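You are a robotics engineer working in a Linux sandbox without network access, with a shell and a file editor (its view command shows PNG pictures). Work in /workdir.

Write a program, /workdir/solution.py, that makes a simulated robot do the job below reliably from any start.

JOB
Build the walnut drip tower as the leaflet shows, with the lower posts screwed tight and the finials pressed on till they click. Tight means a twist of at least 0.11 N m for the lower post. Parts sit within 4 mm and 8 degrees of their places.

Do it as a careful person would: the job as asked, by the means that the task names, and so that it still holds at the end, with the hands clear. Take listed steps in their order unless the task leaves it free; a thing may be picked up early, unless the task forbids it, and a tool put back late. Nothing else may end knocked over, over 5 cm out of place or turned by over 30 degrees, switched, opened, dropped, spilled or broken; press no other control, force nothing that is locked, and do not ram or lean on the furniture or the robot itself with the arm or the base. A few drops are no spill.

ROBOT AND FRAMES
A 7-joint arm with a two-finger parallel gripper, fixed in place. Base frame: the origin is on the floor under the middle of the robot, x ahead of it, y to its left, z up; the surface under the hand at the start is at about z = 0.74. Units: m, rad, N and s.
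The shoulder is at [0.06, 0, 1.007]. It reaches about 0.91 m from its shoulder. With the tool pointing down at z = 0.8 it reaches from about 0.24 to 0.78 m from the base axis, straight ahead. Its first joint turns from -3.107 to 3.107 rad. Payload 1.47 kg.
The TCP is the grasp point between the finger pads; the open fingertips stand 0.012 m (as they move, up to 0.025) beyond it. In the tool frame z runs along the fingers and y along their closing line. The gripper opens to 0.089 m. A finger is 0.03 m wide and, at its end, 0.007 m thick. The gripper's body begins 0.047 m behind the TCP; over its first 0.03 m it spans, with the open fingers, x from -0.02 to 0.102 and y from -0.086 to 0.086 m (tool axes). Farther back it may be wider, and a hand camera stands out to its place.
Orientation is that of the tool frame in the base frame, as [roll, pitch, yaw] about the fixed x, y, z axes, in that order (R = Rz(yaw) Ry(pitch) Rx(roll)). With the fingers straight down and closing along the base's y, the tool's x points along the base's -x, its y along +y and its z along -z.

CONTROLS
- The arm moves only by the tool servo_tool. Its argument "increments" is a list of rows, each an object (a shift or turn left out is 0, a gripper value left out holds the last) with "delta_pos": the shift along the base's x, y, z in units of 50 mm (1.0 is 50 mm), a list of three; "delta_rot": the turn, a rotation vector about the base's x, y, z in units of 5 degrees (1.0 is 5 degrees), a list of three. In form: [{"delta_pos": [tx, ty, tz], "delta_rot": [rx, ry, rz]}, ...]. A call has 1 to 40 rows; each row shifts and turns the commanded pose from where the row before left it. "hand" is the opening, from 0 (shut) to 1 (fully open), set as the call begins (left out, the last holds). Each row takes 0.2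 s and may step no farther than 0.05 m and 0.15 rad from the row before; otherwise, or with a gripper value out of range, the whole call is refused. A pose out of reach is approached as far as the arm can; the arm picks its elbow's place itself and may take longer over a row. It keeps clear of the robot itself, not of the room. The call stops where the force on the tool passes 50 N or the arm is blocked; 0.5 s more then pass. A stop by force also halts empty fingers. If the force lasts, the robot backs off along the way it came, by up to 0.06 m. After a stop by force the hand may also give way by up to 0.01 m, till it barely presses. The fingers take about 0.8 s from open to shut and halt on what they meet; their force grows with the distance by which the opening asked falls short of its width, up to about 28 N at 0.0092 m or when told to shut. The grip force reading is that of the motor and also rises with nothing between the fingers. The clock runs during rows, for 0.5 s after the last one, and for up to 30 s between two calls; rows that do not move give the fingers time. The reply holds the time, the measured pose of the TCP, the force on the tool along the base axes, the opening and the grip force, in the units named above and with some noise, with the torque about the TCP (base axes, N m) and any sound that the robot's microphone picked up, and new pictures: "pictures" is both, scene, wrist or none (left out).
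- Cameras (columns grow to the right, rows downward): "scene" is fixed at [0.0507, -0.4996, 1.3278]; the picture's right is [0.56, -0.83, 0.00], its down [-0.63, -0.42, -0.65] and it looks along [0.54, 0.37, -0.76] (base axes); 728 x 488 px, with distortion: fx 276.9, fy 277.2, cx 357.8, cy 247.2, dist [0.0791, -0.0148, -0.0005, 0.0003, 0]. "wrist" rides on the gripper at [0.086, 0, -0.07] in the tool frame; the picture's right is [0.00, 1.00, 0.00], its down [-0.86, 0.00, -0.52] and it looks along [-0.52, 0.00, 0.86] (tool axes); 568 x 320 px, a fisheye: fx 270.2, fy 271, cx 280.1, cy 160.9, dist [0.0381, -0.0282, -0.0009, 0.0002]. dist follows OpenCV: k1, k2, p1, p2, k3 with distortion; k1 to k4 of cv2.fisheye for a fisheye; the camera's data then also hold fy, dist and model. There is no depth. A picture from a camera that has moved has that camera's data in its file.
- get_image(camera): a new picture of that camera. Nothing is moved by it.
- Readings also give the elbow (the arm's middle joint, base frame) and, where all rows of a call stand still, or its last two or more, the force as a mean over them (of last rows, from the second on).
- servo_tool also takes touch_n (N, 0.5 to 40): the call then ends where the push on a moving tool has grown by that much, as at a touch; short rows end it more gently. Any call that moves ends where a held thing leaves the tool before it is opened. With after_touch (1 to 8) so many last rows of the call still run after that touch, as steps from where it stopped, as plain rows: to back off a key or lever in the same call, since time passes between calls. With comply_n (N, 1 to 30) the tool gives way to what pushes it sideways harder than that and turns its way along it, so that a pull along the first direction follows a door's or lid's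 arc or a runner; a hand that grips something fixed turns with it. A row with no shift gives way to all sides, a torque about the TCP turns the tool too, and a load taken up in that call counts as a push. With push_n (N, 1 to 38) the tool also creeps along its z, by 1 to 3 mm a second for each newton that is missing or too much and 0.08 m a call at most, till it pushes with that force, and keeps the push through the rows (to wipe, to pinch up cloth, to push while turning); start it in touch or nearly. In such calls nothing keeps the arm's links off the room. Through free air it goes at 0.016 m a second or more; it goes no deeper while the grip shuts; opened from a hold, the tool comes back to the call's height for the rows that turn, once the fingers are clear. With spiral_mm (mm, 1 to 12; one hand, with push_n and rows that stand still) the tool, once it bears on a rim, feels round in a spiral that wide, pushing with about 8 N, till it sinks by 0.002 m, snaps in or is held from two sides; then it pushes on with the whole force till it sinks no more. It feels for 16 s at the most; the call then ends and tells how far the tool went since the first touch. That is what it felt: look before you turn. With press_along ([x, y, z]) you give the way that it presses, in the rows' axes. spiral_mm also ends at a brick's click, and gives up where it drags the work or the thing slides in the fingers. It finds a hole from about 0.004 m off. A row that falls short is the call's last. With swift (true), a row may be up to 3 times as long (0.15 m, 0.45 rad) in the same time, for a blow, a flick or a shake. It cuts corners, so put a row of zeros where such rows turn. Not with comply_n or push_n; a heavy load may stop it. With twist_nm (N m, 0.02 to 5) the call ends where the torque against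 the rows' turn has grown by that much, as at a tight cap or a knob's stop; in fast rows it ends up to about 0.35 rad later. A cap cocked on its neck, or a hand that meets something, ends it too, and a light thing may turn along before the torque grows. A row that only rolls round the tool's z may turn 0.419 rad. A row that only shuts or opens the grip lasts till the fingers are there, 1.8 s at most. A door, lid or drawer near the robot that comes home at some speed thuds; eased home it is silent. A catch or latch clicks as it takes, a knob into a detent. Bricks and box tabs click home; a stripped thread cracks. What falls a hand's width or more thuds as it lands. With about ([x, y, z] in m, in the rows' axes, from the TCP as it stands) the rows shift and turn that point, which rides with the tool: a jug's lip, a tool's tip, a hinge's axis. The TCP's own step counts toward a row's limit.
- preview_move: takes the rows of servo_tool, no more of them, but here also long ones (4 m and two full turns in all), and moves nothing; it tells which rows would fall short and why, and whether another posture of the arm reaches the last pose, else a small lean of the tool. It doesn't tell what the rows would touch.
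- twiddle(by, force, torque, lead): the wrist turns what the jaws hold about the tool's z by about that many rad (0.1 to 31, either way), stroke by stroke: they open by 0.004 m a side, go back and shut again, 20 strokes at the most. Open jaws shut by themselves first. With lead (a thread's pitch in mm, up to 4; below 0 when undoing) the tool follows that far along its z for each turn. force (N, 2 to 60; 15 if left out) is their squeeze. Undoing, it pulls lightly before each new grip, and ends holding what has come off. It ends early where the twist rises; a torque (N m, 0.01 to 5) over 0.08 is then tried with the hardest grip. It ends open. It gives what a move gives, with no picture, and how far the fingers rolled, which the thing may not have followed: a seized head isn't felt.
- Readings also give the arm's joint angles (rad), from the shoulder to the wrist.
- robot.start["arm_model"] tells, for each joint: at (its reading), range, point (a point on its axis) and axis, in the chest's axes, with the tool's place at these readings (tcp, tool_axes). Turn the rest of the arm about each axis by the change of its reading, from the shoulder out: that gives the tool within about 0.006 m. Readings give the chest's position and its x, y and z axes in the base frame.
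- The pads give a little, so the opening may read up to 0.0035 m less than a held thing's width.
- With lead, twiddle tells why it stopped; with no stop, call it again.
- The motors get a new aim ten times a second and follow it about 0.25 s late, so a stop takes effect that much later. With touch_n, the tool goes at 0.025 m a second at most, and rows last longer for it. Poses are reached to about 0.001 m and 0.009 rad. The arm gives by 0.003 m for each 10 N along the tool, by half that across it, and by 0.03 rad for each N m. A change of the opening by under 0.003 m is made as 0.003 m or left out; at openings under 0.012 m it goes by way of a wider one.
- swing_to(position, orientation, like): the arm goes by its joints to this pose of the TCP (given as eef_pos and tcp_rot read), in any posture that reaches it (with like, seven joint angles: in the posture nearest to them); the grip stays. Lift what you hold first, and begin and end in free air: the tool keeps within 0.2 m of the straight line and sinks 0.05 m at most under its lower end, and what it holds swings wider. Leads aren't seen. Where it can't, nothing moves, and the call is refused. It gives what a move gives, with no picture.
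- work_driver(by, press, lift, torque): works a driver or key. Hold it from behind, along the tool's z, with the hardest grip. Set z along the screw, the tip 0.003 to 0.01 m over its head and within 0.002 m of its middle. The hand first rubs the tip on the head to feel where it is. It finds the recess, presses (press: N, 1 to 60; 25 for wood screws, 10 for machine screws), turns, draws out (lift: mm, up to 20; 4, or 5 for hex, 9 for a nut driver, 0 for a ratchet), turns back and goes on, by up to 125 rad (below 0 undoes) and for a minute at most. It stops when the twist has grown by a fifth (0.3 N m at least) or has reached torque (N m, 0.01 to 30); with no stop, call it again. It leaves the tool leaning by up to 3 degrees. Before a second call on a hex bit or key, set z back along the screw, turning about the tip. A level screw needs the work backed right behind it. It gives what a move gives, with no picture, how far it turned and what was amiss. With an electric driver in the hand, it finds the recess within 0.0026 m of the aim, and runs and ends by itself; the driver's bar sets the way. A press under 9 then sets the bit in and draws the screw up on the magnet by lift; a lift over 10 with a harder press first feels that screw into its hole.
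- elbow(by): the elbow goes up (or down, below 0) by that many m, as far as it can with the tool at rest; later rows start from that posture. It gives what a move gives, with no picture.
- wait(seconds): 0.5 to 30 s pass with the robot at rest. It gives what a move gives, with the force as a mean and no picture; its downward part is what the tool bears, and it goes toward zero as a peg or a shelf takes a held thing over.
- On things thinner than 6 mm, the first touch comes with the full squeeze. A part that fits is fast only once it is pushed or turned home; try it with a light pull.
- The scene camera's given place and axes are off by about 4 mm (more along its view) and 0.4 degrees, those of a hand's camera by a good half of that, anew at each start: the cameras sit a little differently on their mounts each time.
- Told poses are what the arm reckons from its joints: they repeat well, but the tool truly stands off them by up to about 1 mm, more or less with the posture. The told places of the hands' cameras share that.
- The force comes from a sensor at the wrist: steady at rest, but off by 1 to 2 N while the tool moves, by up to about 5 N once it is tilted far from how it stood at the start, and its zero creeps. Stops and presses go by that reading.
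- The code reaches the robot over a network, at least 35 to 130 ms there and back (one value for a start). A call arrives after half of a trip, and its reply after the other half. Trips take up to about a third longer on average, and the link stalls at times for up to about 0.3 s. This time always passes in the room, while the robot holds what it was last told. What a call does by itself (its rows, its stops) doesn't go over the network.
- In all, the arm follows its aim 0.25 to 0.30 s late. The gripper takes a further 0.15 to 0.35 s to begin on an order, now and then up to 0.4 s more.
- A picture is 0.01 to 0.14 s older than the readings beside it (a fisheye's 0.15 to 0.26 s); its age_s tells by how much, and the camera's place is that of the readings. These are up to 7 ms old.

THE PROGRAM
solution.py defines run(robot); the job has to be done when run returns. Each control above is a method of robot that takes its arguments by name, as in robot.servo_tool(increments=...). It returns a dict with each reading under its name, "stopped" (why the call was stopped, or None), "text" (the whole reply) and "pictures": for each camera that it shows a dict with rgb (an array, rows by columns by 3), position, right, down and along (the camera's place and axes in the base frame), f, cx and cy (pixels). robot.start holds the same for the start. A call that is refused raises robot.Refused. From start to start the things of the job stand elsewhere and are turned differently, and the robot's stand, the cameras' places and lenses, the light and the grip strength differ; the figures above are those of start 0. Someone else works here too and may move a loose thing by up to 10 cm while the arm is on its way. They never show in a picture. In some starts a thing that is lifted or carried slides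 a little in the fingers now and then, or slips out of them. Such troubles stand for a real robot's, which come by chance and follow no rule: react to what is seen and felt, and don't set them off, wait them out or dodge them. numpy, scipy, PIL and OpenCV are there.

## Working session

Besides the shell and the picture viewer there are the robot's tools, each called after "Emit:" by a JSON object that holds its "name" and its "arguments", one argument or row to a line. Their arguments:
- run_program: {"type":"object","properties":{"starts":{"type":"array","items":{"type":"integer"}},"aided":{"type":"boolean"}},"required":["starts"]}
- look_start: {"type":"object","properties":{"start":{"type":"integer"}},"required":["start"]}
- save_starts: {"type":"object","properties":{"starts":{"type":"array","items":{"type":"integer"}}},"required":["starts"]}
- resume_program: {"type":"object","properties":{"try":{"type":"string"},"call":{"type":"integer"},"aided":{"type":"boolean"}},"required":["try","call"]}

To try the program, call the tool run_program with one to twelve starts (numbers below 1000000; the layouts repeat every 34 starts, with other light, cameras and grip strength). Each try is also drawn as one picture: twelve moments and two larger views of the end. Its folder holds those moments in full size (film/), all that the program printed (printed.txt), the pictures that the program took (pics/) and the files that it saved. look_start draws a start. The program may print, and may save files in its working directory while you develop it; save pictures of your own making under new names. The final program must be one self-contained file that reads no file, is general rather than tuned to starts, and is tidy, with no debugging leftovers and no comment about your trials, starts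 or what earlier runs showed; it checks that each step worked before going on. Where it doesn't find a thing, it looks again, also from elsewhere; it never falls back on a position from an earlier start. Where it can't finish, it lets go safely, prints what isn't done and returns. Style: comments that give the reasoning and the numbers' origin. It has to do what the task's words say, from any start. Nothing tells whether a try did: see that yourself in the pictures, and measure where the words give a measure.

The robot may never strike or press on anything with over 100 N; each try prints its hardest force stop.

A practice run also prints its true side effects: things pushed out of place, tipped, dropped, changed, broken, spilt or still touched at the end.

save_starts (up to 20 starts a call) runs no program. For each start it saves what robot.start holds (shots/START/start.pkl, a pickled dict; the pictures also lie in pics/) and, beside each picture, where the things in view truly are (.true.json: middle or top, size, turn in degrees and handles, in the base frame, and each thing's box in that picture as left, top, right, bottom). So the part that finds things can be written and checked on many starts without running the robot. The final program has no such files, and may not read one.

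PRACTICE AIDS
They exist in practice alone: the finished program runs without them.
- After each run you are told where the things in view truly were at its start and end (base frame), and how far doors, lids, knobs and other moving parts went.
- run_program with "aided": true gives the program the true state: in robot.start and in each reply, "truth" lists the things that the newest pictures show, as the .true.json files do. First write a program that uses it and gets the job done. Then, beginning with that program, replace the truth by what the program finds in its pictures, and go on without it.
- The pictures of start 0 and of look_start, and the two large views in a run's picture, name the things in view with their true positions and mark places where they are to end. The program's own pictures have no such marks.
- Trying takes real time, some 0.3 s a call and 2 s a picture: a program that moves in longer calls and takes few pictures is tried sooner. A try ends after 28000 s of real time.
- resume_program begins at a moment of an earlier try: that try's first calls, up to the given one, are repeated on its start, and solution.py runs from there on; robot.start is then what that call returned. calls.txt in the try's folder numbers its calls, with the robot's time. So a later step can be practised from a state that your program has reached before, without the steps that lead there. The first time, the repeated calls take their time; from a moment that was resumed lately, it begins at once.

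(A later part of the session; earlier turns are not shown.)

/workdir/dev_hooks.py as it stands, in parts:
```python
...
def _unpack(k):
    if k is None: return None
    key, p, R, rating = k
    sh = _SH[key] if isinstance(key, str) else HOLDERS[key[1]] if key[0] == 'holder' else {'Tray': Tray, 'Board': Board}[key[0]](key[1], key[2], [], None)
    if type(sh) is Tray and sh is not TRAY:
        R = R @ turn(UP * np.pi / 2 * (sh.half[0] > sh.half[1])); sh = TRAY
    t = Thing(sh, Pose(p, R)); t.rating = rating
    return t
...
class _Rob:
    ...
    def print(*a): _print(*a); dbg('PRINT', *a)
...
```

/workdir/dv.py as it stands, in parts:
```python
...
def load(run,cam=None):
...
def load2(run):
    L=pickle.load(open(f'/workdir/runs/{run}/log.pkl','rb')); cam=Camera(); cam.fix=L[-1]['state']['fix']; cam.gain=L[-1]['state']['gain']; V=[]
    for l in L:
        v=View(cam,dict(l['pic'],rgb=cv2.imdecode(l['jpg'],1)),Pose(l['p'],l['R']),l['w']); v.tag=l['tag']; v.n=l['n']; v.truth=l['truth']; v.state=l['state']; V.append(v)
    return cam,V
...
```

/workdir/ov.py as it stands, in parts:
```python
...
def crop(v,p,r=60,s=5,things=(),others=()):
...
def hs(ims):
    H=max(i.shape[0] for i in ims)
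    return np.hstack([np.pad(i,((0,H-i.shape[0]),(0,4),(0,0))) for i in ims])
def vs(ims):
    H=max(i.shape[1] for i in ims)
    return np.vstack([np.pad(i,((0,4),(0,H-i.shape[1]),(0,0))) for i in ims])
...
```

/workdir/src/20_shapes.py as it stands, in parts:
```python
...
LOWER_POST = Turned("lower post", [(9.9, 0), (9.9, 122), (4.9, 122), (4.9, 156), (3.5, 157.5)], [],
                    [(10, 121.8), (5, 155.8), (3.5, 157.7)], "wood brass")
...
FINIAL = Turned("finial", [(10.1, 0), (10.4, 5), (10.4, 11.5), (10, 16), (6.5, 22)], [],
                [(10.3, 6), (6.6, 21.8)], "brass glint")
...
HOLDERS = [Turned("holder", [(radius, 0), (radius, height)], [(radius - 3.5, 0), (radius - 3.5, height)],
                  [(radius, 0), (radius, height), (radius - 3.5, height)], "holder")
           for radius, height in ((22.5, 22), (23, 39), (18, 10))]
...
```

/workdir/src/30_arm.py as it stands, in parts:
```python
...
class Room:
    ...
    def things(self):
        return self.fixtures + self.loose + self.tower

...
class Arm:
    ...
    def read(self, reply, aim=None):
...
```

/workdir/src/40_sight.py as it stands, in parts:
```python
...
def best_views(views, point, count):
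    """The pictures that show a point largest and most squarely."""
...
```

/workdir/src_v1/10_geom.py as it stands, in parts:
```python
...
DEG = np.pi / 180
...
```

Emit:
{"name": "run_program", "arguments": {
  "starts": [15,18,1,3,0,16,26,28,32,24],
  "aided": true
}}

```text
start 15: the program ran to its end; ended at 115 s after 24 calls; force stops 0; side effects: none; picture: runs/016_start15/film.png
truly, at the start (base frame, m): walnut tower base middle [0.508, 0.282, 0.754], turned -43.0 degrees; upper post middle [0.387, 0.517, 0.82], turned -45.0 degrees; tower shelf middle [0.756, 0.155, 0.758], turned -45.0 degrees; white seat ring middle [0.593, 0.091, 0.754], turned -45.0 degrees; upper post middle [0.426, 0.479, 0.82], turned -45.0 degrees; tower shelf middle [0.698, 0.097, 0.758], turned -45.0 degrees; white seat ring middle [0.646, 0.038, 0.754], turned -45.0 degrees; drip carafe middle [0.239, 0.538, 0.796], turned -45.0 degrees; carafe cover middle [0.176, 0.464, 0.753], turned -75.0 degrees; brew glass middle [0.354, 0.248, 0.787], turned -38.0 degrees; stone filter middle [0.233, 0.354, 0.775], turned -169.0 degrees; shower dish middle [0.327, 0.387, 0.754], turned -176.0 degrees; drip valve middle [0.752, -0.03, 0.76], turned -43.0 degrees; water glass middle [0.089, 0.427, 0.794], turned -135.0 degrees; tower lid middle [0.591, -0.025, 0.76], turned -151.0 degrees; lower post middle [0.277, 0.626, 0.824], turned -45.0 degrees
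truly, at the end (base frame, m): walnut tower base middle [0.508, 0.282, 0.754], turned -43.0 degrees; upper post middle [0.387, 0.517, 0.82], turned -45.0 degrees; tower shelf middle [0.756, 0.155, 0.758], turned -45.0 degrees; white seat ring middle [0.593, 0.091, 0.754], turned -45.0 degrees; upper post middle [0.426, 0.479, 0.82], turned -45.0 degrees; tower shelf middle [0.698, 0.097, 0.758], turned -45.0 degrees; white seat ring middle [0.646, 0.038, 0.754], turned -45.0 degrees; drip carafe middle [0.239, 0.538, 0.796], turned -45.0 degrees; carafe cover middle [0.176, 0.464, 0.753], turned -75.0 degrees; brew glass middle [0.354, 0.248, 0.787], turned -38.0 degrees; stone filter middle [0.233, 0.354, 0.775], turned -169.0 degrees; shower dish middle [0.327, 0.387, 0.754], turned -176.0 degrees; drip valve middle [0.752, -0.03, 0.76], turned -43.0 degrees; water glass middle [0.089, 0.427, 0.794], turned -135.0 degrees; tower lid middle [0.591, -0.025, 0.76], turned -151.0 degrees; lower post middle [0.277, 0.626, 0.824], turned -45.0 degrees

start 18: the program ran to its end; ended at 114 s after 23 calls; force stops 0; side effects: none; picture: runs/016_start18/film.png
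truly, at the start (base frame, m): walnut tower base middle [0.52, 0.224, 0.754], turned -47.0 degrees; upper post middle [0.439, 0.489, 0.82], turned -45.0 degrees; tower shelf middle [0.791, 0.119, 0.758], turned -45.0 degrees; white seat ring middle [0.629, 0.056, 0.754], turned -45.0 degrees; upper post middle [0.478, 0.45, 0.82], turned -45.0 degrees; tower shelf middle [0.733, 0.062, 0.758], turned -45.0 degrees; white seat ring middle [0.682, 0.003, 0.754], turned -45.0 degrees; drip carafe middle [0.291, 0.51, 0.796], turned -45.0 degrees; carafe cover middle [0.213, 0.453, 0.753], turned -45.0 degrees; brew glass middle [0.404, 0.274, 0.776], turned -143.0 degrees; stone filter middle [0.294, 0.393, 0.775], turned -45.0 degrees; shower dish middle [0.359, 0.195, 0.748], turned -46.0 degrees; drip valve middle [0.7, -0.127, 0.77], turned -23.0 degrees; water glass middle [0.128, 0.359, 0.788], turned 133.0 degrees; tower lid middle [0.607, -0.03, 0.76], turned -45.0 degrees; lower post middle [0.33, 0.598, 0.824], turned -45.0 degrees
truly, at the end (base frame, m): walnut tower base middle [0.52, 0.224, 0.754], turned -47.0 degrees; tower shelf middle [0.791, 0.119, 0.758], turned -45.0 degrees; white seat ring middle [0.629, 0.056, 0.754], turned -45.0 degrees; tower shelf middle [0.733, 0.062, 0.758], turned -45.0 degrees; white seat ring middle [0.682, 0.003, 0.754], turned -45.0 degrees; drip carafe middle [0.291, 0.51, 0.796], turned -45.0 degrees; brew glass middle [0.404, 0.274, 0.776], turned -143.0 degrees; shower dish middle [0.359, 0.195, 0.748], turned -46.0 degrees; drip valve middle [0.7, -0.127, 0.77], turned -23.0 degrees; tower lid middle [0.607, -0.03, 0.76], turned -45.0 degrees; lower post middle [0.33, 0.598, 0.824], turned -45.0 degrees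; lower post middle [0.368, 0.559, 0.824], turned -45.0 degrees; brass finial middle [0.911, 0.044, 0.757], turned 67.0 degrees; brass finial middle [0.851, -0.028, 0.757], turned 103.0 degrees; parts tray middle [0.726, 0.018, 0.763], turned -45.0 degrees; red napkin middle [1.023, -0.084, 0.758], its own corners [[0.917, -0.073, 0.745], [1.015, -0.201, 0.744], [1.131, -0.062, 0.745], [1.007, 0.017, 0.745]], 33% lying open

start 1: the program ran to its end; ended at 117 s after 23 calls; force stops 3, the hardest at 68 N; side effects: none; picture: runs/016_start1/film.png
truly, at the start (base frame, m): walnut tower base middle [0.442, 0.314, 0.754], turned -36.0 degrees; upper post middle [0.368, 0.559, 0.82], turned -45.0 degrees; tower shelf middle [0.721, 0.19, 0.758], turned -45.0 degrees; white seat ring middle [0.558, 0.127, 0.754], turned -45.0 degrees; upper post middle [0.407, 0.52, 0.82], turned -45.0 degrees; tower shelf middle [0.663, 0.132, 0.758], turned -45.0 degrees; white seat ring middle [0.611, 0.074, 0.754], turned -45.0 degrees; drip carafe middle [0.22, 0.581, 0.796], turned -45.0 degrees; carafe cover middle [0.247, 0.47, 0.753], turned -125.0 degrees; brew glass middle [0.352, 0.454, 0.793], turned 14.0 degrees; stone filter middle [0.074, 0.479, 0.775], turned 124.0 degrees; shower dish middle [0.298, 0.272, 0.748], turned -39.0 degrees; drip valve middle [0.674, -0.056, 0.77], turned -134.0 degrees; water glass middle [0.137, 0.434, 0.794], turned -45.0 degrees; tower lid middle [0.536, 0.041, 0.76], turned -45.0 degrees; lower post middle [0.259, 0.669, 0.824], turned -45.0 degrees
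truly, at the end (base frame, m): walnut tower base middle [0.442, 0.314, 0.754], turned -36.0 degrees; upper post middle [0.368, 0.559, 0.82], turned -45.0 degrees; tower shelf middle [0.721, 0.19, 0.758], turned -45.0 degrees; white seat ring middle [0.558, 0.127, 0.754], turned -45.0 degrees; upper post middle [0.407, 0.52, 0.82], turned -45.0 degrees; tower shelf middle [0.663, 0.132, 0.758], turned -45.0 degrees; white seat ring middle [0.611, 0.074, 0.754], turned -45.0 degrees; drip carafe middle [0.22, 0.581, 0.796], turned -45.0 degrees; carafe cover middle [0.247, 0.47, 0.753], turned -125.0 degrees; brew glass middle [0.352, 0.454, 0.793], turned 14.0 degrees; stone filter middle [0.074, 0.479, 0.775], turned 124.0 degrees; shower dish middle [0.298, 0.272, 0.748], turned -39.0 degrees; drip valve middle [0.674, -0.056, 0.77], turned -134.0 degrees; water glass middle [0.137, 0.434, 0.794], turned -45.0 degrees; tower lid middle [0.536, 0.041, 0.76], turned -45.0 degrees; lower post middle [0.259, 0.669, 0.824], turned -45.0 degrees

start 3: the program ran to its end; ended at 115 s after 23 calls; force stops 0; side effects: none; picture: runs/016_start3/film.png
truly, at the start (base frame, m): walnut tower base middle [0.524, 0.226, 0.754], turned -78.0 degrees; upper post middle [0.449, 0.462, 0.82], turned -57.0 degrees; tower shelf middle [0.791, 0.119, 0.758], turned -45.0 degrees; white seat ring middle [0.629, 0.056, 0.754], turned -45.0 degrees; upper post middle [0.479, 0.416, 0.82], turned -57.0 degrees; tower shelf middle [0.733, 0.062, 0.758], turned -45.0 degrees; white seat ring middle [0.673, -0.076, 0.754], turned -125.0 degrees; drip carafe middle [0.308, 0.514, 0.796], turned -57.0 degrees; carafe cover middle [0.22, 0.475, 0.753],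 turned -57.0 degrees; brew glass middle [0.379, 0.134, 0.787], turned -171.0 degrees; stone filter middle [0.287, 0.399, 0.775], turned -57.0 degrees; shower dish middle [0.285, 0.289, 0.754], turned 16.0 degrees; drip valve middle [0.776, -0.109, 0.77], turned 177.0 degrees; water glass middle [0.14, 0.352, 0.788], turned 157.0 degrees; tower lid middle [0.595, -0.035, 0.76], turned 126.0 degrees; lower post middle [0.364, 0.592, 0.824], turned -57.0 degrees
truly, at the end (base frame, m): walnut tower base middle [0.524, 0.226, 0.754], turned -78.0 degrees; tower shelf middle [0.791, 0.119, 0.758], turned -45.0 degrees; white seat ring middle [0.629, 0.056, 0.754], turned -45.0 degrees; tower shelf middle [0.733, 0.062, 0.758], turned -45.0 degrees; white seat ring middle [0.673, -0.076, 0.754], turned -125.0 degrees; drip carafe middle [0.308, 0.514, 0.796], turned -57.0 degrees; brew glass middle [0.379, 0.134, 0.787], turned -171.0 degrees; shower dish middle [0.285, 0.289, 0.754], turned 16.0 degrees; drip valve middle [0.776, -0.109, 0.77], turned 177.0 degrees; tower lid middle [0.595, -0.035, 0.76], turned 126.0 degrees; lower post middle [0.364, 0.592, 0.824], turned -57.0 degrees; lower post middle [0.394, 0.546, 0.824], turned -57.0 degrees; brass finial middle [0.839, 0.171, 0.751], turned -160.0 degrees; brass finial middle [0.847, -0.089, 0.751], turned 84.0 degrees; drip tower leaflet middle [1.006, 0.353, 1.033], turned -46.0 degrees; parts tray middle [0.725, 0.018, 0.763], turned -45.0 degrees

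start 0: the program ran to its end; ended at 109 s after 21 calls; force stops 1, the hardest at 50 N; side effects: none; picture: runs/016_start0/film.png
truly, at the start (base frame, m): walnut tower base middle [0.454, -0.121, 0.754], turned -158.0 degrees; upper post middle [0.556, 0.085, 0.82], turned -90.0 degrees; tower shelf middle [0.544, -0.425, 0.758], turned -90.0 degrees; white seat ring middle [0.384, -0.355, 0.754], turned -90.0 degrees; upper post middle [0.556, 0.03, 0.82], turned -90.0 degrees; tower shelf middle [0.462, -0.425, 0.758], turned -90.0 degrees; white seat ring middle [0.384, -0.43, 0.754], turned -90.0 degrees; drip carafe middle [0.466, 0.205, 0.796], turned -90.0 degrees; carafe cover middle [0.371, 0.22, 0.753], turned -90.0 degrees; brew glass middle [0.421, 0.038, 0.793], turned 109.0 degrees; stone filter middle [0.339, 0.101, 0.775], turned 156.0 degrees; shower dish middle [0.254, -0.095, 0.748], turned 44.0 degrees; drip valve middle [0.337, -0.6, 0.754], turned 111.0 degrees; water glass middle [0.28, 0.211, 0.794], turned 5.0 degrees; tower lid middle [0.308, -0.4, 0.76], turned -90.0 degrees; lower post middle [0.556, 0.24, 0.824], turned -90.0 degrees
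truly, at the end (base frame, m): walnut tower base middle [0.454, -0.121, 0.754], turned -158.0 degrees; upper post middle [0.556, 0.085, 0.82], turned -90.0 degrees; tower shelf middle [0.544, -0.425, 0.758], turned -90.0 degrees; white seat ring middle [0.384, -0.355, 0.754], turned -90.0 degrees; upper post middle [0.556, 0.03, 0.82], turned -90.0 degrees; tower shelf middle [0.462, -0.425, 0.758], turned -90.0 degrees; white seat ring middle [0.384, -0.43, 0.754], turned -90.0 degrees; drip carafe middle [0.466, 0.205, 0.796], turned -90.0 degrees; carafe cover middle [0.371, 0.22, 0.753], turned -90.0 degrees; brew glass middle [0.421, 0.038, 0.793], turned 109.0 degrees; stone filter middle [0.339, 0.101, 0.775], turned 156.0 degrees; shower dish middle [0.254, -0.095, 0.748], turned 44.0 degrees; drip valve middle [0.337, -0.6, 0.754], turned 111.0 degrees; water glass middle [0.28, 0.211, 0.794], turned 5.0 degrees; tower lid middle [0.308, -0.4, 0.76], turned -90.0 degrees; lower post middle [0.556, 0.24, 0.824], turned -90.0 degrees

start 16: the program ran to its end; ended at 123 s after 23 calls; force stops 0; side effects: none; picture: runs/016_start16/film.png
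truly, at the start (base frame, m): walnut tower base middle [0.493, -0.263, 0.754], turned 57.0 degrees; upper post middle [0.616, -0.012, 0.82], turned -90.0 degrees; tower shelf middle [0.594, -0.525, 0.758], turned -90.0 degrees; white seat ring middle [0.434, -0.455, 0.754], turned -90.0 degrees; upper post middle [0.616, -0.067, 0.82], turned -90.0 degrees; tower shelf middle [0.512, -0.525, 0.758], turned -90.0 degrees; white seat ring middle [0.434, -0.53, 0.754], turned -90.0 degrees; drip carafe middle [0.525, 0.108, 0.796], turned -90.0 degrees; carafe cover middle [0.43, 0.123, 0.753], turned -90.0 degrees; brew glass middle [0.338, -0.047, 0.793], turned 118.0 degrees; stone filter middle [0.446, 0.023, 0.775], turned -90.0 degrees; shower dish middle [0.312, -0.245, 0.748], turned 118.0 degrees; drip valve middle [0.397, -0.668, 0.77], turned -158.0 degrees; water glass middle [0.516, 0.012, 0.795], turned 174.0 degrees; tower lid middle [0.358, -0.5, 0.76], turned -90.0 degrees; lower post middle [0.615, 0.143, 0.824], turned -90.0 degrees
truly, at the end (base frame, m): walnut tower base middle [0.493, -0.263, 0.754], turned 57.0 degrees; upper post middle [0.616, -0.012, 0.82], turned -90.0 degrees; tower shelf middle [0.594, -0.525, 0.758], turned -90.0 degrees; white seat ring middle [0.434, -0.455, 0.754], turned -90.0 degrees; upper post middle [0.616, -0.067, 0.82], turned -90.0 degrees; tower shelf middle [0.512, -0.525, 0.758], turned -90.0 degrees; white seat ring middle [0.434, -0.53, 0.754], turned -90.0 degrees; drip carafe middle [0.525, 0.108, 0.796], turned -90.0 degrees; carafe cover middle [0.43, 0.123, 0.753], turned -90.0 degrees; shower dish middle [0.312, -0.245, 0.748], turned 118.0 degrees; drip valve middle [0.397, -0.668, 0.77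], turned -158.0 degrees; water glass middle [0.516, 0.012, 0.795], turned 174.0 degrees; tower lid middle [0.358, -0.5, 0.76], turned -90.0 degrees; lower post middle [0.615, 0.143, 0.824], turned -90.0 degrees; lower post middle [0.616, 0.088, 0.824], turned -90.0 degrees; brass finial middle [0.663, -0.547, 0.751], turned -112.0 degrees

start 26: the program ran to its end; ended at 117 s after 23 calls; force stops 0; side effects: none; picture: runs/016_start26/film.png
truly, at the start (base frame, m): walnut tower base middle [0.555, 0.279, 0.754], turned 92.0 degrees; upper post middle [0.427, 0.481, 0.82], turned -43.0 degrees; tower shelf middle [0.791, 0.119, 0.758], turned -45.0 degrees; white seat ring middle [0.629, 0.056, 0.754], turned -45.0 degrees; upper post middle [0.467, 0.444, 0.82], turned -43.0 degrees; tower shelf middle [0.733, 0.062, 0.758], turned -45.0 degrees; white seat ring middle [0.682, 0.003, 0.754], turned -45.0 degrees; drip carafe middle [0.278, 0.496, 0.796], turned -43.0 degrees; carafe cover middle [0.202, 0.437, 0.753], turned -43.0 degrees; brew glass middle [0.42, 0.369, 0.793], turned -38.0 degrees; stone filter middle [0.286, 0.38, 0.775], turned -43.0 degrees; shower dish middle [0.35, 0.142, 0.748], turned 86.0 degrees; drip valve middle [0.764, -0.109, 0.77], turned -176.0 degrees; water glass middle [0.153, 0.373, 0.794], turned -106.0 degrees; tower lid middle [0.607, -0.03, 0.76], turned -45.0 degrees; lower post middle [0.313, 0.586, 0.824], turned -43.0 degrees
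truly, at the end (base frame, m): walnut tower base middle [0.555, 0.279, 0.754], turned 92.0 degrees; upper post middle [0.427, 0.481, 0.82], turned -43.0 degrees; tower shelf middle [0.791, 0.119, 0.758], turned -45.0 degrees; white seat ring middle [0.629, 0.056, 0.754], turned -45.0 degrees; upper post middle [0.467, 0.444, 0.82], turned -43.0 degrees; tower shelf middle [0.733, 0.062, 0.758], turned -45.0 degrees; white seat ring middle [0.682, 0.003, 0.754], turned -45.0 degrees; drip carafe middle [0.278, 0.496, 0.796], turned -43.0 degrees; carafe cover middle [0.202, 0.437, 0.753], turned -43.0 degrees; brew glass middle [0.42, 0.369, 0.793], turned -38.0 degrees; stone filter middle [0.286, 0.38, 0.775], turned -43.0 degrees; shower dish middle [0.35, 0.142, 0.748], turned 86.0 degrees; drip valve middle [0.764, -0.109, 0.77], turned -176.0 degrees; water glass middle [0.153, 0.373, 0.794], turned -106.0 degrees; tower lid middle [0.607, -0.03, 0.76], turned -45.0 degrees; lower post middle [0.313, 0.586, 0.824], turned -43.0 degrees

start 28: the program ran to its end; ended at 115 s after 23 calls; force stops 0; side effects: none; picture: runs/016_start28/film.png
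truly, at the start (base frame, m): walnut tower base middle [0.475, 0.304, 0.754], turned 79.0 degrees; upper post middle [0.361, 0.557, 0.82], turned -45.0 degrees; tower shelf middle [0.721, 0.19, 0.758], turned -45.0 degrees; white seat ring middle [0.598, -0.042, 0.754], turned 115.0 degrees; upper post middle [0.401, 0.518, 0.82], turned -45.0 degrees; tower shelf middle [0.663, 0.132, 0.758], turned -45.0 degrees; white seat ring middle [0.611, 0.074, 0.754], turned -45.0 degrees; drip carafe middle [0.213, 0.577, 0.796], turned -45.0 degrees; carafe cover middle [0.135, 0.52, 0.753], turned -45.0 degrees; brew glass middle [0.33, 0.423, 0.793], turned -79.0 degrees; stone filter middle [0.093, 0.458, 0.775], turned 128.0 degrees; shower dish middle [0.292, 0.248, 0.748], turned -69.0 degrees; drip valve middle [0.731, -0.111, 0.764], turned 99.0 degrees; water glass middle [0.182, 0.371, 0.794], turned -52.0 degrees; tower lid middle [0.536, 0.041, 0.76], turned -45.0 degrees; lower post middle [0.251, 0.666, 0.824], turned -45.0 degrees
truly, at the end (base frame, m): walnut tower base middle [0.475, 0.304, 0.754], turned 79.0 degrees; upper post middle [0.361, 0.557, 0.82], turned -45.0 degrees; tower shelf middle [0.721, 0.19, 0.758], turned -45.0 degrees; white seat ring middle [0.598, -0.042, 0.754], turned 115.0 degrees; upper post middle [0.401, 0.518, 0.82], turned -45.0 degrees; tower shelf middle [0.663, 0.132, 0.758], turned -45.0 degrees; white seat ring middle [0.611, 0.074, 0.754], turned -45.0 degrees; drip carafe middle [0.213, 0.577, 0.796], turned -45.0 degrees; carafe cover middle [0.135, 0.52, 0.753], turned -45.0 degrees; brew glass middle [0.33, 0.423, 0.793], turned -79.0 degrees; stone filter middle [0.093, 0.458, 0.775], turned 128.0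 degrees; shower dish middle [0.292, 0.248, 0.748], turned -69.0 degrees; drip valve middle [0.731, -0.111, 0.764], turned 99.0 degrees; water glass middle [0.182, 0.371, 0.794], turned -52.0 degrees; tower lid middle [0.536, 0.041, 0.76], turned -45.0 degrees; lower post middle [0.251, 0.666, 0.824], turned -45.0 degrees

start 32: the program ran to its end; ended at 112 s after 24 calls; force stops 0; side effects: none; picture: runs/016_start32/film.png
truly, at the start (base frame, m): walnut tower base middle [0.505, -0.207, 0.754], turned 121.0 degrees; upper post middle [0.61, 0.039, 0.82], turned -88.0 degrees; tower shelf middle [0.594, -0.475, 0.758], turned -90.0 degrees; white seat ring middle [0.434, -0.405, 0.754], turned -90.0 degrees; upper post middle [0.612, -0.016, 0.82], turned -88.0 degrees; tower shelf middle [0.512, -0.475, 0.758], turned -90.0 degrees; white seat ring middle [0.434, -0.48, 0.754], turned -90.0 degrees; drip carafe middle [0.515, 0.155, 0.796], turned -88.0 degrees; carafe cover middle [0.419, 0.165, 0.753], turned -88.0 degrees; brew glass middle [0.537, -0.019, 0.793], turned 113.0 degrees; stone filter middle [0.428, 0.072, 0.775], turned -1.0 degrees; shower dish middle [0.336, -0.144, 0.748], turned 39.0 degrees; drip valve middle [0.382, -0.623, 0.77], turned -146.0 degrees; water glass middle [0.336, 0.135, 0.794], turned -86.0 degrees; tower lid middle [0.349, -0.47, 0.76], turned -40.0 degrees; lower post middle [0.603, 0.193, 0.824], turned -88.0 degrees
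truly, at the end (base frame, m): walnut tower base middle [0.505, -0.207, 0.754], turned 121.0 degrees; upper post middle [0.61, 0.039, 0.82], turned -88.0 degrees; tower shelf middle [0.594, -0.475, 0.758], turned -90.0 degrees; white seat ring middle [0.434, -0.405, 0.754], turned -90.0 degrees; upper post middle [0.612, -0.016, 0.82], turned -88.0 degrees; tower shelf middle [0.512, -0.475, 0.758], turned -90.0 degrees; white seat ring middle [0.434, -0.48, 0.754], turned -90.0 degrees; drip carafe middle [0.515, 0.155, 0.796], turned -88.0 degrees; carafe cover middle [0.419, 0.165, 0.753], turned -88.0 degrees; brew glass middle [0.537, -0.019, 0.793], turned 113.0 degrees; stone filter middle [0.428, 0.072, 0.775], turned -1.0 degrees; shower dish middle [0.336, -0.144, 0.748], turned 39.0 degrees; drip valve middle [0.382, -0.623, 0.77], turned -146.0 degrees; water glass middle [0.336, 0.135, 0.794], turned -86.0 degrees; tower lid middle [0.349, -0.47, 0.76], turned -40.0 degrees; lower post middle [0.603, 0.193, 0.824], turned -88.0 degrees

start 24: the program ran to its end; ended at 115 s after 20 calls; force stops 1, the hardest at 64 N; side effects: none; picture: runs/016_start24/film.png
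truly, at the start (base frame, m): walnut tower base middle [0.483, -0.076, 0.754], turned -79.0 degrees; upper post middle [0.606, 0.135, 0.82], turned -90.0 degrees; tower shelf middle [0.594, -0.375, 0.758], turned -90.0 degrees; white seat ring middle [0.434, -0.305, 0.754], turned -90.0 degrees; upper post middle [0.606, 0.08, 0.82], turned -90.0 degrees; tower shelf middle [0.512, -0.375, 0.758], turned -90.0 degrees; white seat ring middle [0.434, -0.38, 0.754], turned -90.0 degrees; drip carafe middle [0.516, 0.255, 0.796], turned -90.0 degrees; carafe cover middle [0.421, 0.27, 0.753], turned -90.0 degrees; brew glass middle [0.527, 0.075, 0.793], turned -85.0 degrees; stone filter middle [0.436, 0.17, 0.775], turned -90.0 degrees; shower dish middle [0.315, -0.051, 0.748], turned -132.0 degrees; drip valve middle [0.324, -0.481, 0.77], turned -54.0 degrees; water glass middle [0.354, 0.21, 0.794], turned -90.0 degrees; tower lid middle [0.351, -0.379, 0.76], turned 115.0 degrees; lower post middle [0.606, 0.29, 0.824], turned -90.0 degrees
truly, at the end (base frame, m): walnut tower base middle [0.483, -0.076, 0.754], turned -79.0 degrees; upper post middle [0.606, 0.135, 0.82], turned -90.0 degrees; tower shelf middle [0.594, -0.375, 0.758], turned -90.0 degrees; white seat ring middle [0.434, -0.305, 0.754], turned -90.0 degrees; upper post middle [0.606, 0.08, 0.82], turned -90.0 degrees; tower shelf middle [0.512, -0.375, 0.758], turned -90.0 degrees; white seat ring middle [0.434, -0.38, 0.754], turned -90.0 degrees; drip carafe middle [0.516, 0.255, 0.796], turned -90.0 degrees; carafe cover middle [0.421, 0.27, 0.753], turned -90.0 degrees; brew glass middle [0.527, 0.075, 0.793], turned -85.0 degrees; stone filter middle [0.436, 0.17, 0.775], turned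 -90.0 degrees; shower dish middle [0.315, -0.051, 0.748], turned -132.0 degrees; water glass middle [0.354, 0.21, 0.794], turned -90.0 degrees; tower lid middle [0.351, -0.379, 0.76], turned 115.0 degrees; lower post middle [0.606, 0.29, 0.824], turned -90.0 degrees; lower post middle [0.606, 0.235, 0.824], turned -90.0 degrees
```

```bash
cd /workdir; for s in 15 18 1 3 0 16 26 28 32 24; do echo == $s; grep -v elbow runs/016_start$s/trace.txt | cut -c1-330; done
```

```text
== 15
[20 75] fix [ 1.7 -2.2 -3.4 -1.1  0.  -1.4] trays 2 holders 3 clutter [[206.0, 263.0], [120.0, 225.0]]
[20 75] shelf 0.74 | shelf 0.72 | seat ring 0.71 | seat ring 0.70 | lid 0.63 | carafe co 0.67 | shower di 0.64 | stone fil 0.57 | lower pos 0.39 | lower pos 0.39 tilt 90 | upper pos 0.55 | upper pos 0.55 | drip valv 0.44 tilt 61 | finial 0.55 | finial 0.46 | brew glas 0.51 | carafe 0.51 | water gla 0.43
[20 75] mem 213.096 cpu 138.126457964
[21 110] reach 0.008 [-0.2  0.1  0.5] [-0.   0.   0.1] [ 4.  11.9 -3.6  7.   4.6  6.2 -1.7] [ 2.6 11.6  0.   7.2 -0.   5.8  0. ]
[22 112] reach 0.004 [-0.7  0.1 -0.5] [-0.   0.   0.1] [ 3.8 12.4 -3.6  6.2  4.5  6.5 -1.5] [ 2.6 12.1  0.   6.3 -0.   6.2  0. ]
[23 113] reach 0.002 [-0.5 -0.1  0. ] [-0.   0.   0.1] [ 3.7 12.8 -3.7  5.4  4.4  6.9 -1.3] [ 2.6 12.5  0.   5.6 -0.   6.5  0. ]
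[24 115] reach 0.0005 [-0.1  0.2 -0.1] [-0.   0.   0.1] [ 3.4 13.3 -3.6  4.3  4.2  7.3 -1.1] [ 2.6 12.9  0.   4.8 -0.   6.9  0. ]
== 18
[19 75] fix [ 0.7 -0.9 -0.9  0.5  2.7 -3.7] trays 2 holders 3 clutter [[216.0, 263.0], [84.0, 168.0]]
[19 75] shelf 0.79 | shelf 0.73 | seat ring 0.67 | seat ring 0.65 | lid 0.62 | carafe co 0.71 | shower di 0.63 | stone fil 0.59 | lower pos 0.44 | lower pos 0.41 | upper pos 0.56 | upper pos 0.51 | drip valv 0.65 | finial 0.49 | finial 0.45 | carafe 0.49 | water gla 0.40 | brew glas 0.32 tilt 46
[19 75] mem 223.64 cpu 258.109611642
[20 110] reach 0.008 [-0.2  0.5  0.2] [ 0.  -0.1 -0.1] [ 3.2 12.1 -4.5  6.9  5.6  6.3 -2. ] [ 1.5 11.6  0.   7.2 -0.   5.8  0. ]
[21 112] reach 0.004 [-0.7  0.5  0.4] [ 0.   0.1 -0.1] [ 3.  12.5 -4.6  6.1  5.5  6.7 -1.8] [ 1.5 12.1  0.   6.3  0.   6.2 -0. ]
[22 113] reach 0.002 [-0.7  0.2  0.5] [ 0.   0.1 -0.1] [ 2.9 12.8 -4.6  5.5  5.5  6.9 -1.6] [ 1.5 12.5  0.   5.6 -0.   6.5  0. ]
[23 114] reach 0.0005 [-0.3  0.2  0.7] [ 0.   0.1 -0.1] [ 2.5 13.5 -4.6  4.1  5.3  7.5 -1.2] [ 1.5 12.9  0.   4.8 -0.   6.9  0. ]
== 1
[19 78] fix [ 1.9 -1.8 -0.6 -2.5 -1.   0.6] trays 2 holders 2 clutter [[210.0, 263.0], [153.0, 225.0]]
[19 78] shelf 0.80 | shelf 0.74 | seat ring 0.72 | seat ring 0.68 | lid 0.67 | carafe co 0.75 | shower di 0.65 | stone fil 0.46 | lower pos 0.49 | lower pos 0.48 | upper pos 0.57 | upper pos 0.54 | drip valv 0.58 | finial 0.59 | finial 0.56 | brew glas 0.55 | carafe 0.52 | water gla 0.41
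[19 78] mem 213.632 cpu 81.959463418
[20 113] reach 0.008 [-9.1  0.7  1.8] [-0.1  0.8  0.6] [ 4.9 11.2 -2.2  7.9  3.   5.8 -1.3] [ 3.9 11.6  0.   7.2 -0.   5.8  0. ]
[21 114]     servo_tool 903.7 [-10.3  -6.9   3.4] stops so far: 1, the hardest at 66 N / stopped in row 2: the force on the tool passed its limit at 66 N (the readings are from after the stop)
[21 114] reach 0.004 [-12.5  -2.3   3.7] [-0.3  1.1  0.6] [ 4.9 11.2 -2.2  7.9  3.   5.9 -1.3] [ 3.9 12.1  0.   6.3  0.   6.2  0. ]
[22 115]     servo_tool 902.4 [-10.3  -4.8   3.5] stops so far: 2, the hardest at 66 N / stopped in row 5: the force on the tool passed its limit at 62 N (the readings are from after the stop)
[22 115] reach 0.002 [-14.1  -2.6   2.4] [0.1 1.5 0.2] [ 4.9 11.3 -2.2  7.8  3.   6.  -1.2] [ 3.9 12.5  0.   5.6  0.   6.5 -0. ]
[23 117]     servo_tool 902.2 [-10.7  -4.6   4.3] stops so far: 3, the hardest at 68 N / stopped in row 5: the force on the tool passed its limit at 68 N (the readings are from after the stop)
[23 117] reach 0.0005 [-15.4  -3.4   2.2] [-0.1  2.1  0.5] [ 4.8 11.4 -2.2  7.5  2.9  6.3 -1.2] [ 3.9 12.9  0.   4.8  0.   6.9 -0. ]
== 3
[19 76] fix [-2.1 -0.6 -0.2 -3.   0.  -1.7] trays 2 holders 3 clutter [[212.0, 267.0], [81.0, 165.0]]
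[19 76] shelf 0.80 | shelf 0.71 | seat ring 0.71 | seat ring 0.69 | lid 0.61 | carafe co 0.57 | shower di 0.61 | stone fil 0.56 | lower pos 0.49 | lower pos 0.48 | upper pos 0.58 | upper pos 0.55 | drip valv 0.60 | finial 0.50 | finial 0.46 | brew glas 0.48 | carafe 0.47 | water gla 0.46
[19 76] mem 213.216 cpu 82.754442143
[20 111] reach 0.008 [0.1 0.3 0.7] [ 0.3  0.1 -0.1] [ 3.1 12.1 -4.2  6.8  5.4  6.3 -1.9] [ 1.5 11.6  0.   7.2  0.   5.8 -0. ]
[21 112] reach 0.004 [0.  0.1 0.4] [-0.  -0.3 -0.2] [ 3.  12.4 -4.3  6.2  5.2  6.5 -1.7] [ 1.5 12.1  0.   6.3  0.   6.2  0. ]
[22 114] reach 0.002 [ 0.1 -0.   0.2] [ 0.1 -0.3 -0.1] [ 2.8 12.8 -4.3  5.5  5.2  6.8 -1.5] [ 1.5 12.5  0.   5.6  0.   6.5 -0. ]
[23 115] reach 0.0005 [-0.2 -0.1  0.6] [-0.2  0.   0. ] [ 2.3 13.7 -4.2  3.6  4.8  7.6 -1. ] [ 1.5 12.9  0.   4.8 -0.   6.9  0. ]
== 0
[20 75] fix [-0.8  1.4 -2.4 -4.4 -1.2  2.6] trays 2 holders 3 clutter [[204.0, 267.0], [174.0, 180.0]]
[20 75] shelf 0.82 | shelf 0.81 | seat ring 0.76 | seat ring 0.75 | lid 0.68 | carafe co 0.75 | shower di 0.65 | stone fil 0.63 | lower pos 0.61 | lower pos 0.56 | upper pos 0.68 | upper pos 0.65 | drip valv 0.43 tilt 62 | finial 0.57 | finial 0.47 | brew glas 0.58 | carafe 0.53 | water gla 0.52
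[20 75] mem 213.192 cpu 113.751488566
[21 109]     servo_tool 904.4 [-1.4 -1.4 -0.1] stops so far: 1, the hardest at 50 N / stopped in row 17: the force on the tool passed its limit at 50 N (the readings are from after the stop)
[21 109] the arm was stopped on its way
== 16
[19 84] fix [-0.6  2.6 -1.  -0.2  3.6  2.5] trays 2 holders 3 clutter [[210.0, 264.0], [93.0, 102.0]]
[19 84] shelf 0.72 | shelf 0.70 | seat ring 0.59 | seat ring 0.56 | lid 0.58 | carafe co 0.67 | shower di 0.54 | stone fil 0.53 | lower pos 0.44 | lower pos 0.44 | upper pos 0.48 | upper pos 0.47 | drip valv 0.53 | finial 0.49 | finial 0.47 | brew glas 0.45 | water gla 0.40 | carafe 0.39
[19 84] mem 213.384 cpu 84.826234752
[20 118] reach 0.008 [ 0.4 -0.1  0.8] [0.3 0.1 0.2] [-6.4 12.5 -6.   6.5  7.4  6.9 -2.5] [-8.5 11.6  0.   7.2 -0.   5.8  0. ]
[21 120] reach 0.004 [0.  0.  0.5] [0.3 0.1 0.3] [-6.7 12.9 -6.1  5.6  7.3  7.2 -2.1] [-8.5 12.1  0.   6.3 -0.   6.2  0. ]
[22 122] reach 0.002 [-0.1  0.5  0.8] [ 0.2 -0.  -0.2] [-6.9 13.2 -6.1  4.9  7.1  7.5 -1.8] [-8.5 12.5  0.   5.6 -0.   6.5  0. ]
[23 123] reach 0.0005 [-0.3 -0.2  0.6] [ 0.  -0.1 -0.2] [-7.4 13.8 -6.   3.7  6.8  7.8 -1.4] [-8.5 12.9  0.   4.8  0.   6.9 -0. ]
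== 26
[19 78] fix [ 2.1 -2.3 -0.  -3.7  0.7  2.3] trays 2 holders 3 clutter [[212.0, 265.0], [84.0, 168.0]]
[19 78] shelf 0.78 | shelf 0.73 | seat ring 0.69 | seat ring 0.67 | lid 0.61 | carafe co 0.70 | shower di 0.56 | stone fil 0.58 | lower pos 0.43 | lower pos 0.42 | upper pos 0.57 | upper pos 0.45 | drip valv 0.56 | finial 0.53 | finial 0.51 | brew glas 0.49 | carafe 0.43 | water gla 0.35
[19 78] mem 213.24 cpu 84.128751613
[20 112] reach 0.008 [0.3 0.3 1.2] [0.3 0.2 0.4] [ 3.2 11.9 -2.8  6.8  3.6  6.2 -1.4] [ 2.1 11.6  0.   7.2  0.   5.8  0. ]
[21 114] reach 0.004 [-0.4  0.4  0.1] [ 0.1 -0.3 -0.1] [ 3.1 12.2 -2.8  6.4  3.6  6.2 -1.2] [ 2.1 12.1  0.   6.3 -0.   6.2  0. ]
[22 116] reach 0.002 [ 0.2 -0.2  0.7] [-0.2  0.  -0.1] [ 2.9 12.7 -2.9  5.3  3.4  6.8 -1. ] [ 2.1 12.5  0.   5.6 -0.   6.5  0. ]
[23 117] reach 0.0005 [ 0.4 -0.3 -0.1] [-0.1 -0.1 -0.1] [ 2.7 13.5 -2.9  3.8  3.3  7.4 -0.7] [ 2.1 12.9  0.   4.8 -0.   6.9  0. ]
== 28
[19 75] fix [-0.6  0.   3.  -5.4  0.3  0.8] trays 2 holders 3 clutter [[212.0, 267.0], [147.0, 228.0]]
[19 75] shelf 0.75 | shelf 0.63 | seat ring 0.66 | seat ring 0.61 | lid 0.61 | carafe co 0.59 | shower di 0.63 | stone fil 0.56 | lower pos 0.50 | lower pos 0.45 | upper pos 0.56 | upper pos 0.52 | drip valv 0.61 | finial 0.53 | finial 0.28 | brew glas 0.50 | water gla 0.47 | carafe 0.45
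[19 75] mem 215.068 cpu 90.915253685
[20 110] reach 0.008 [-0.1  0.4  1.3] [-0.1 -0.1  0.3] [ 4.8 12.  -3.9  6.9  4.9  6.2 -1.9] [ 3.3 11.6  0.   7.2  0.   5.8  0. ]
[21 112] reach 0.004 [-0.6  0.1  0.9] [-0.1 -0.1  0.3] [ 4.6 12.4 -3.9  6.1  4.8  6.6 -1.6] [ 3.3 12.1  0.   6.3  0.   6.2 -0. ]
[22 113] reach 0.002 [ 0.1 -0.2  0.5] [-0.  -0.1 -0.1] [ 4.5 12.8 -4.   5.3  4.7  6.9 -1.3] [ 3.3 12.5  0.   5.6  0.   6.5  0. ]
[23 115] reach 0.0005 [-0.3 -0.7  0.5] [-0.  -0.1 -0.2] [ 4.3 13.2 -4.   4.7  4.7  7.2 -1.2] [ 3.3 12.9  0.   4.8  0.   6.9 -0. ]
== 32
[20 72] fix [-0.4  1.2  3.1 -3.4  1.8 -0.3] trays 2 holders 3 clutter [[216.0, 264.0], [112.0, 174.0]]
[20 72] shelf 0.78 | shelf 0.77 | seat ring 0.72 | seat ring 0.65 | lid 0.62 | carafe co 0.70 | shower di 0.58 | stone fil 0.61 | lower pos 0.49 | lower pos 0.48 | upper pos 0.61 | upper pos 0.57 | drip valv 0.59 | finial 0.55 | finial 0.51 | brew glas 0.50 | water gla 0.47 | carafe 0.45
[20 72] mem 214.108 cpu 68.177591448
[21 107] reach 0.008 [ 0.9 -0.2  1. ] [0.2 0.  0.1] [-5.2 12.6 -6.6  6.4  8.1  7.  -2.6] [-7.4 11.6  0.   7.2  0.   5.8 -0. ]
[22 109] reach 0.004 [-0.2  0.1  0.8] [0.2 0.  0.1] [-5.5 13.  -6.6  5.6  7.9  7.3 -2.2] [-7.4 12.1  0.   6.3  0.   6.2 -0. ]
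[23 111] reach 0.002 [-0.3  0.6  0.6] [0.2 0.  0.1] [-5.7 13.3 -6.6  5.   7.8  7.5 -2. ] [-7.4 12.5  0.   5.6  0.   6.5 -0. ]
[24 112] reach 0.0005 [-0.2 -0.3  0.2] [-0.2 -0.1  0.1] [-6.  13.8 -7.   4.   8.   7.8 -1.8] [-7.4 12.9  0.   4.8  0.   6.9 -0. ]
== 24
[19 81] fix [-1.1 -1.  -0.6  0.3  2.8 -4. ] trays 2 holders 2 clutter [[213.0, 261.0], [165.0, 192.0]]
[19 81] shelf 0.79 | shelf 0.77 | seat ring 0.74 | seat ring 0.68 | lid 0.62 | carafe co 0.71 | shower di 0.67 | stone fil 0.58 | lower pos 0.55 | lower pos 0.49 | upper pos 0.57 | upper pos 0.55 | drip valv 0.68 | finial 0.54 | finial 0.51 | brew glas 0.50 | water gla 0.48 | carafe 0.43
[19 81] mem 213.472 cpu 85.346711284
[20 115]     servo_tool 903.0 [-4.5  2.   2.2] stops so far: 1, the hardest at 64 N / stopped in row 18: the force on the tool passed its limit at 64 N (the readings are from after the stop)
[20 115] the arm was stopped on its way
```

View /workdir/runs/016_start1/film.png

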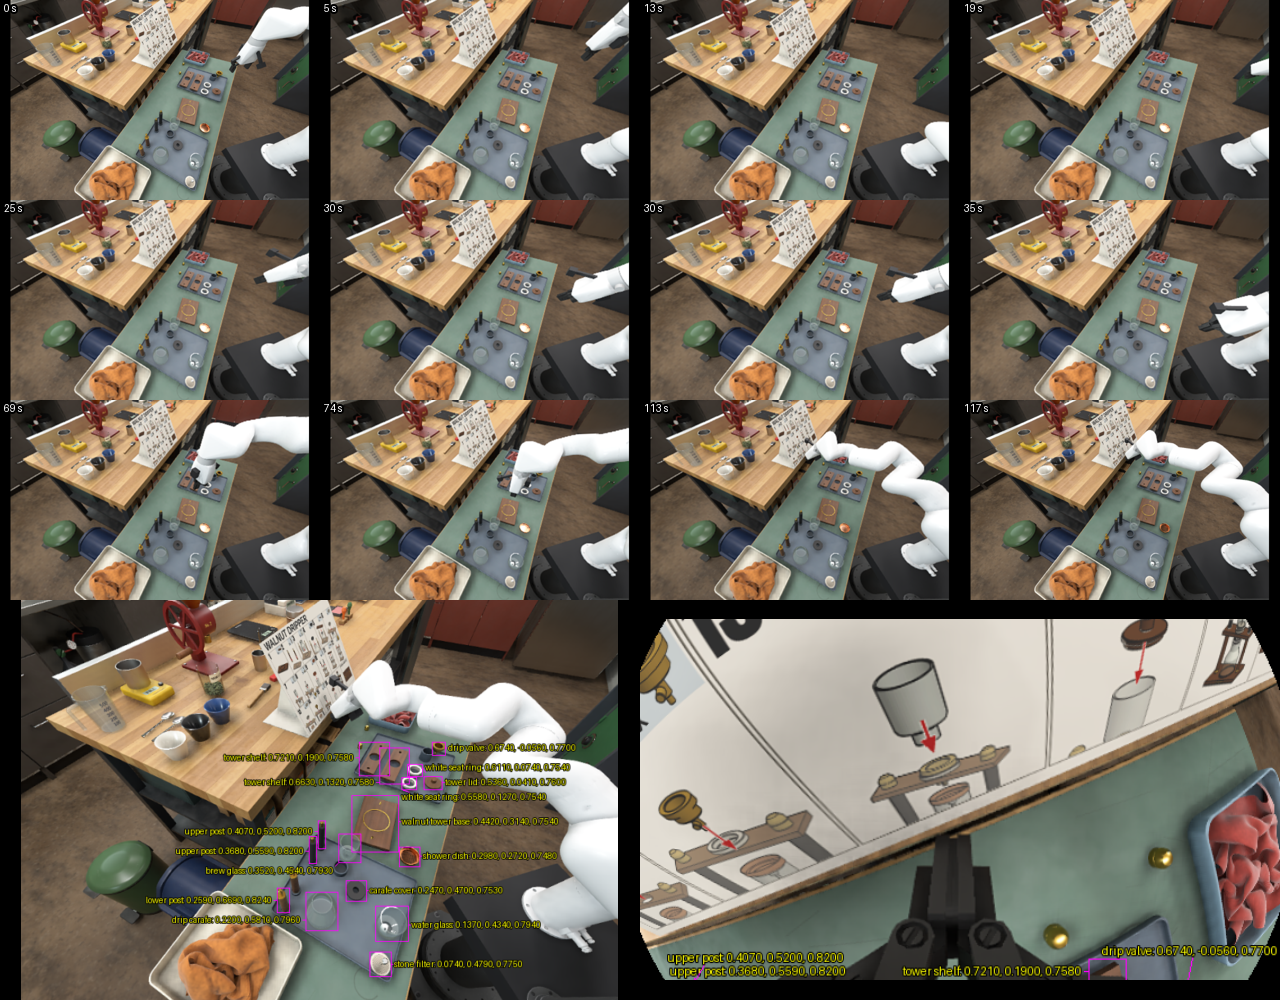

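```bash
cd /workdir; cat > /tmp/b.py <<'E'
exec(open('/workdir/ov.py').read())
rows=[]
def show(run,pts,things,r=45):
    cam,V=load2(run); S=[v for v in V if 'survey' in v.tag]; s=pickle.load(open(f'runs/{run}/state_0.pkl','rb'))
    L=[_unpack(k) for k in s['loose']+s['fixtures']]; T=[t for t in L if things(t)]
    print(run,[(t.shape.name,t.middle*1000,round(t.pose.tilt/DEG),t.rating) for t in T])
    for p in pts(T): rows.append(hs([crop(v,p,r,4,T) for v in best_views(S,np.array(p),4)]))
show('016_start15',lambda T:[t.middle for t in T],lambda t:t.shape is LOWER_POST)
show('016_start28',lambda T:[T[1].middle],lambda t:t.shape is FINIAL)
show('016_start1',lambda T:[[.352,.454,.76]],lambda t:t.shape in HOLDERS)
show('016_start24',lambda T:[[.354,.21,.76]],lambda t:t.shape in HOLDERS)
cv2.imwrite('v/a.png',vs(rows))
E
python3 /tmp/b.py
```

```text
016_start15 [('lower post', array([276.5 , 626.79, 823.88]), 1, np.float64(0.38654618292257625)), ('lower post', array([-79.06, 519.59, 748.94]), 90, np.float64(0.3932933364130012))]
016_start28 [('finial', array([767.05,  56.28, 758.22]), 0, np.float64(0.5323160459457174)), ('finial', array([853.93,  81.41, 751.14]), 0, np.float64(0.28309058997694586))]
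016_start1 [('holder', array([319.51, 491.22, 759.  ]), 1, np.float64(0.581010515812787)), ('holder', array([667.5 ,  -5.02, 766.98]), 1, np.float64(0.6061332639623205))]
016_start24 [('holder', array([520.77, 119.51, 758.99]), 1, np.float64(0.4782604315096752)), ('holder', array([ 415.51, -475.29,  767.43]), 0, np.float64(0.511335240665128))]
```

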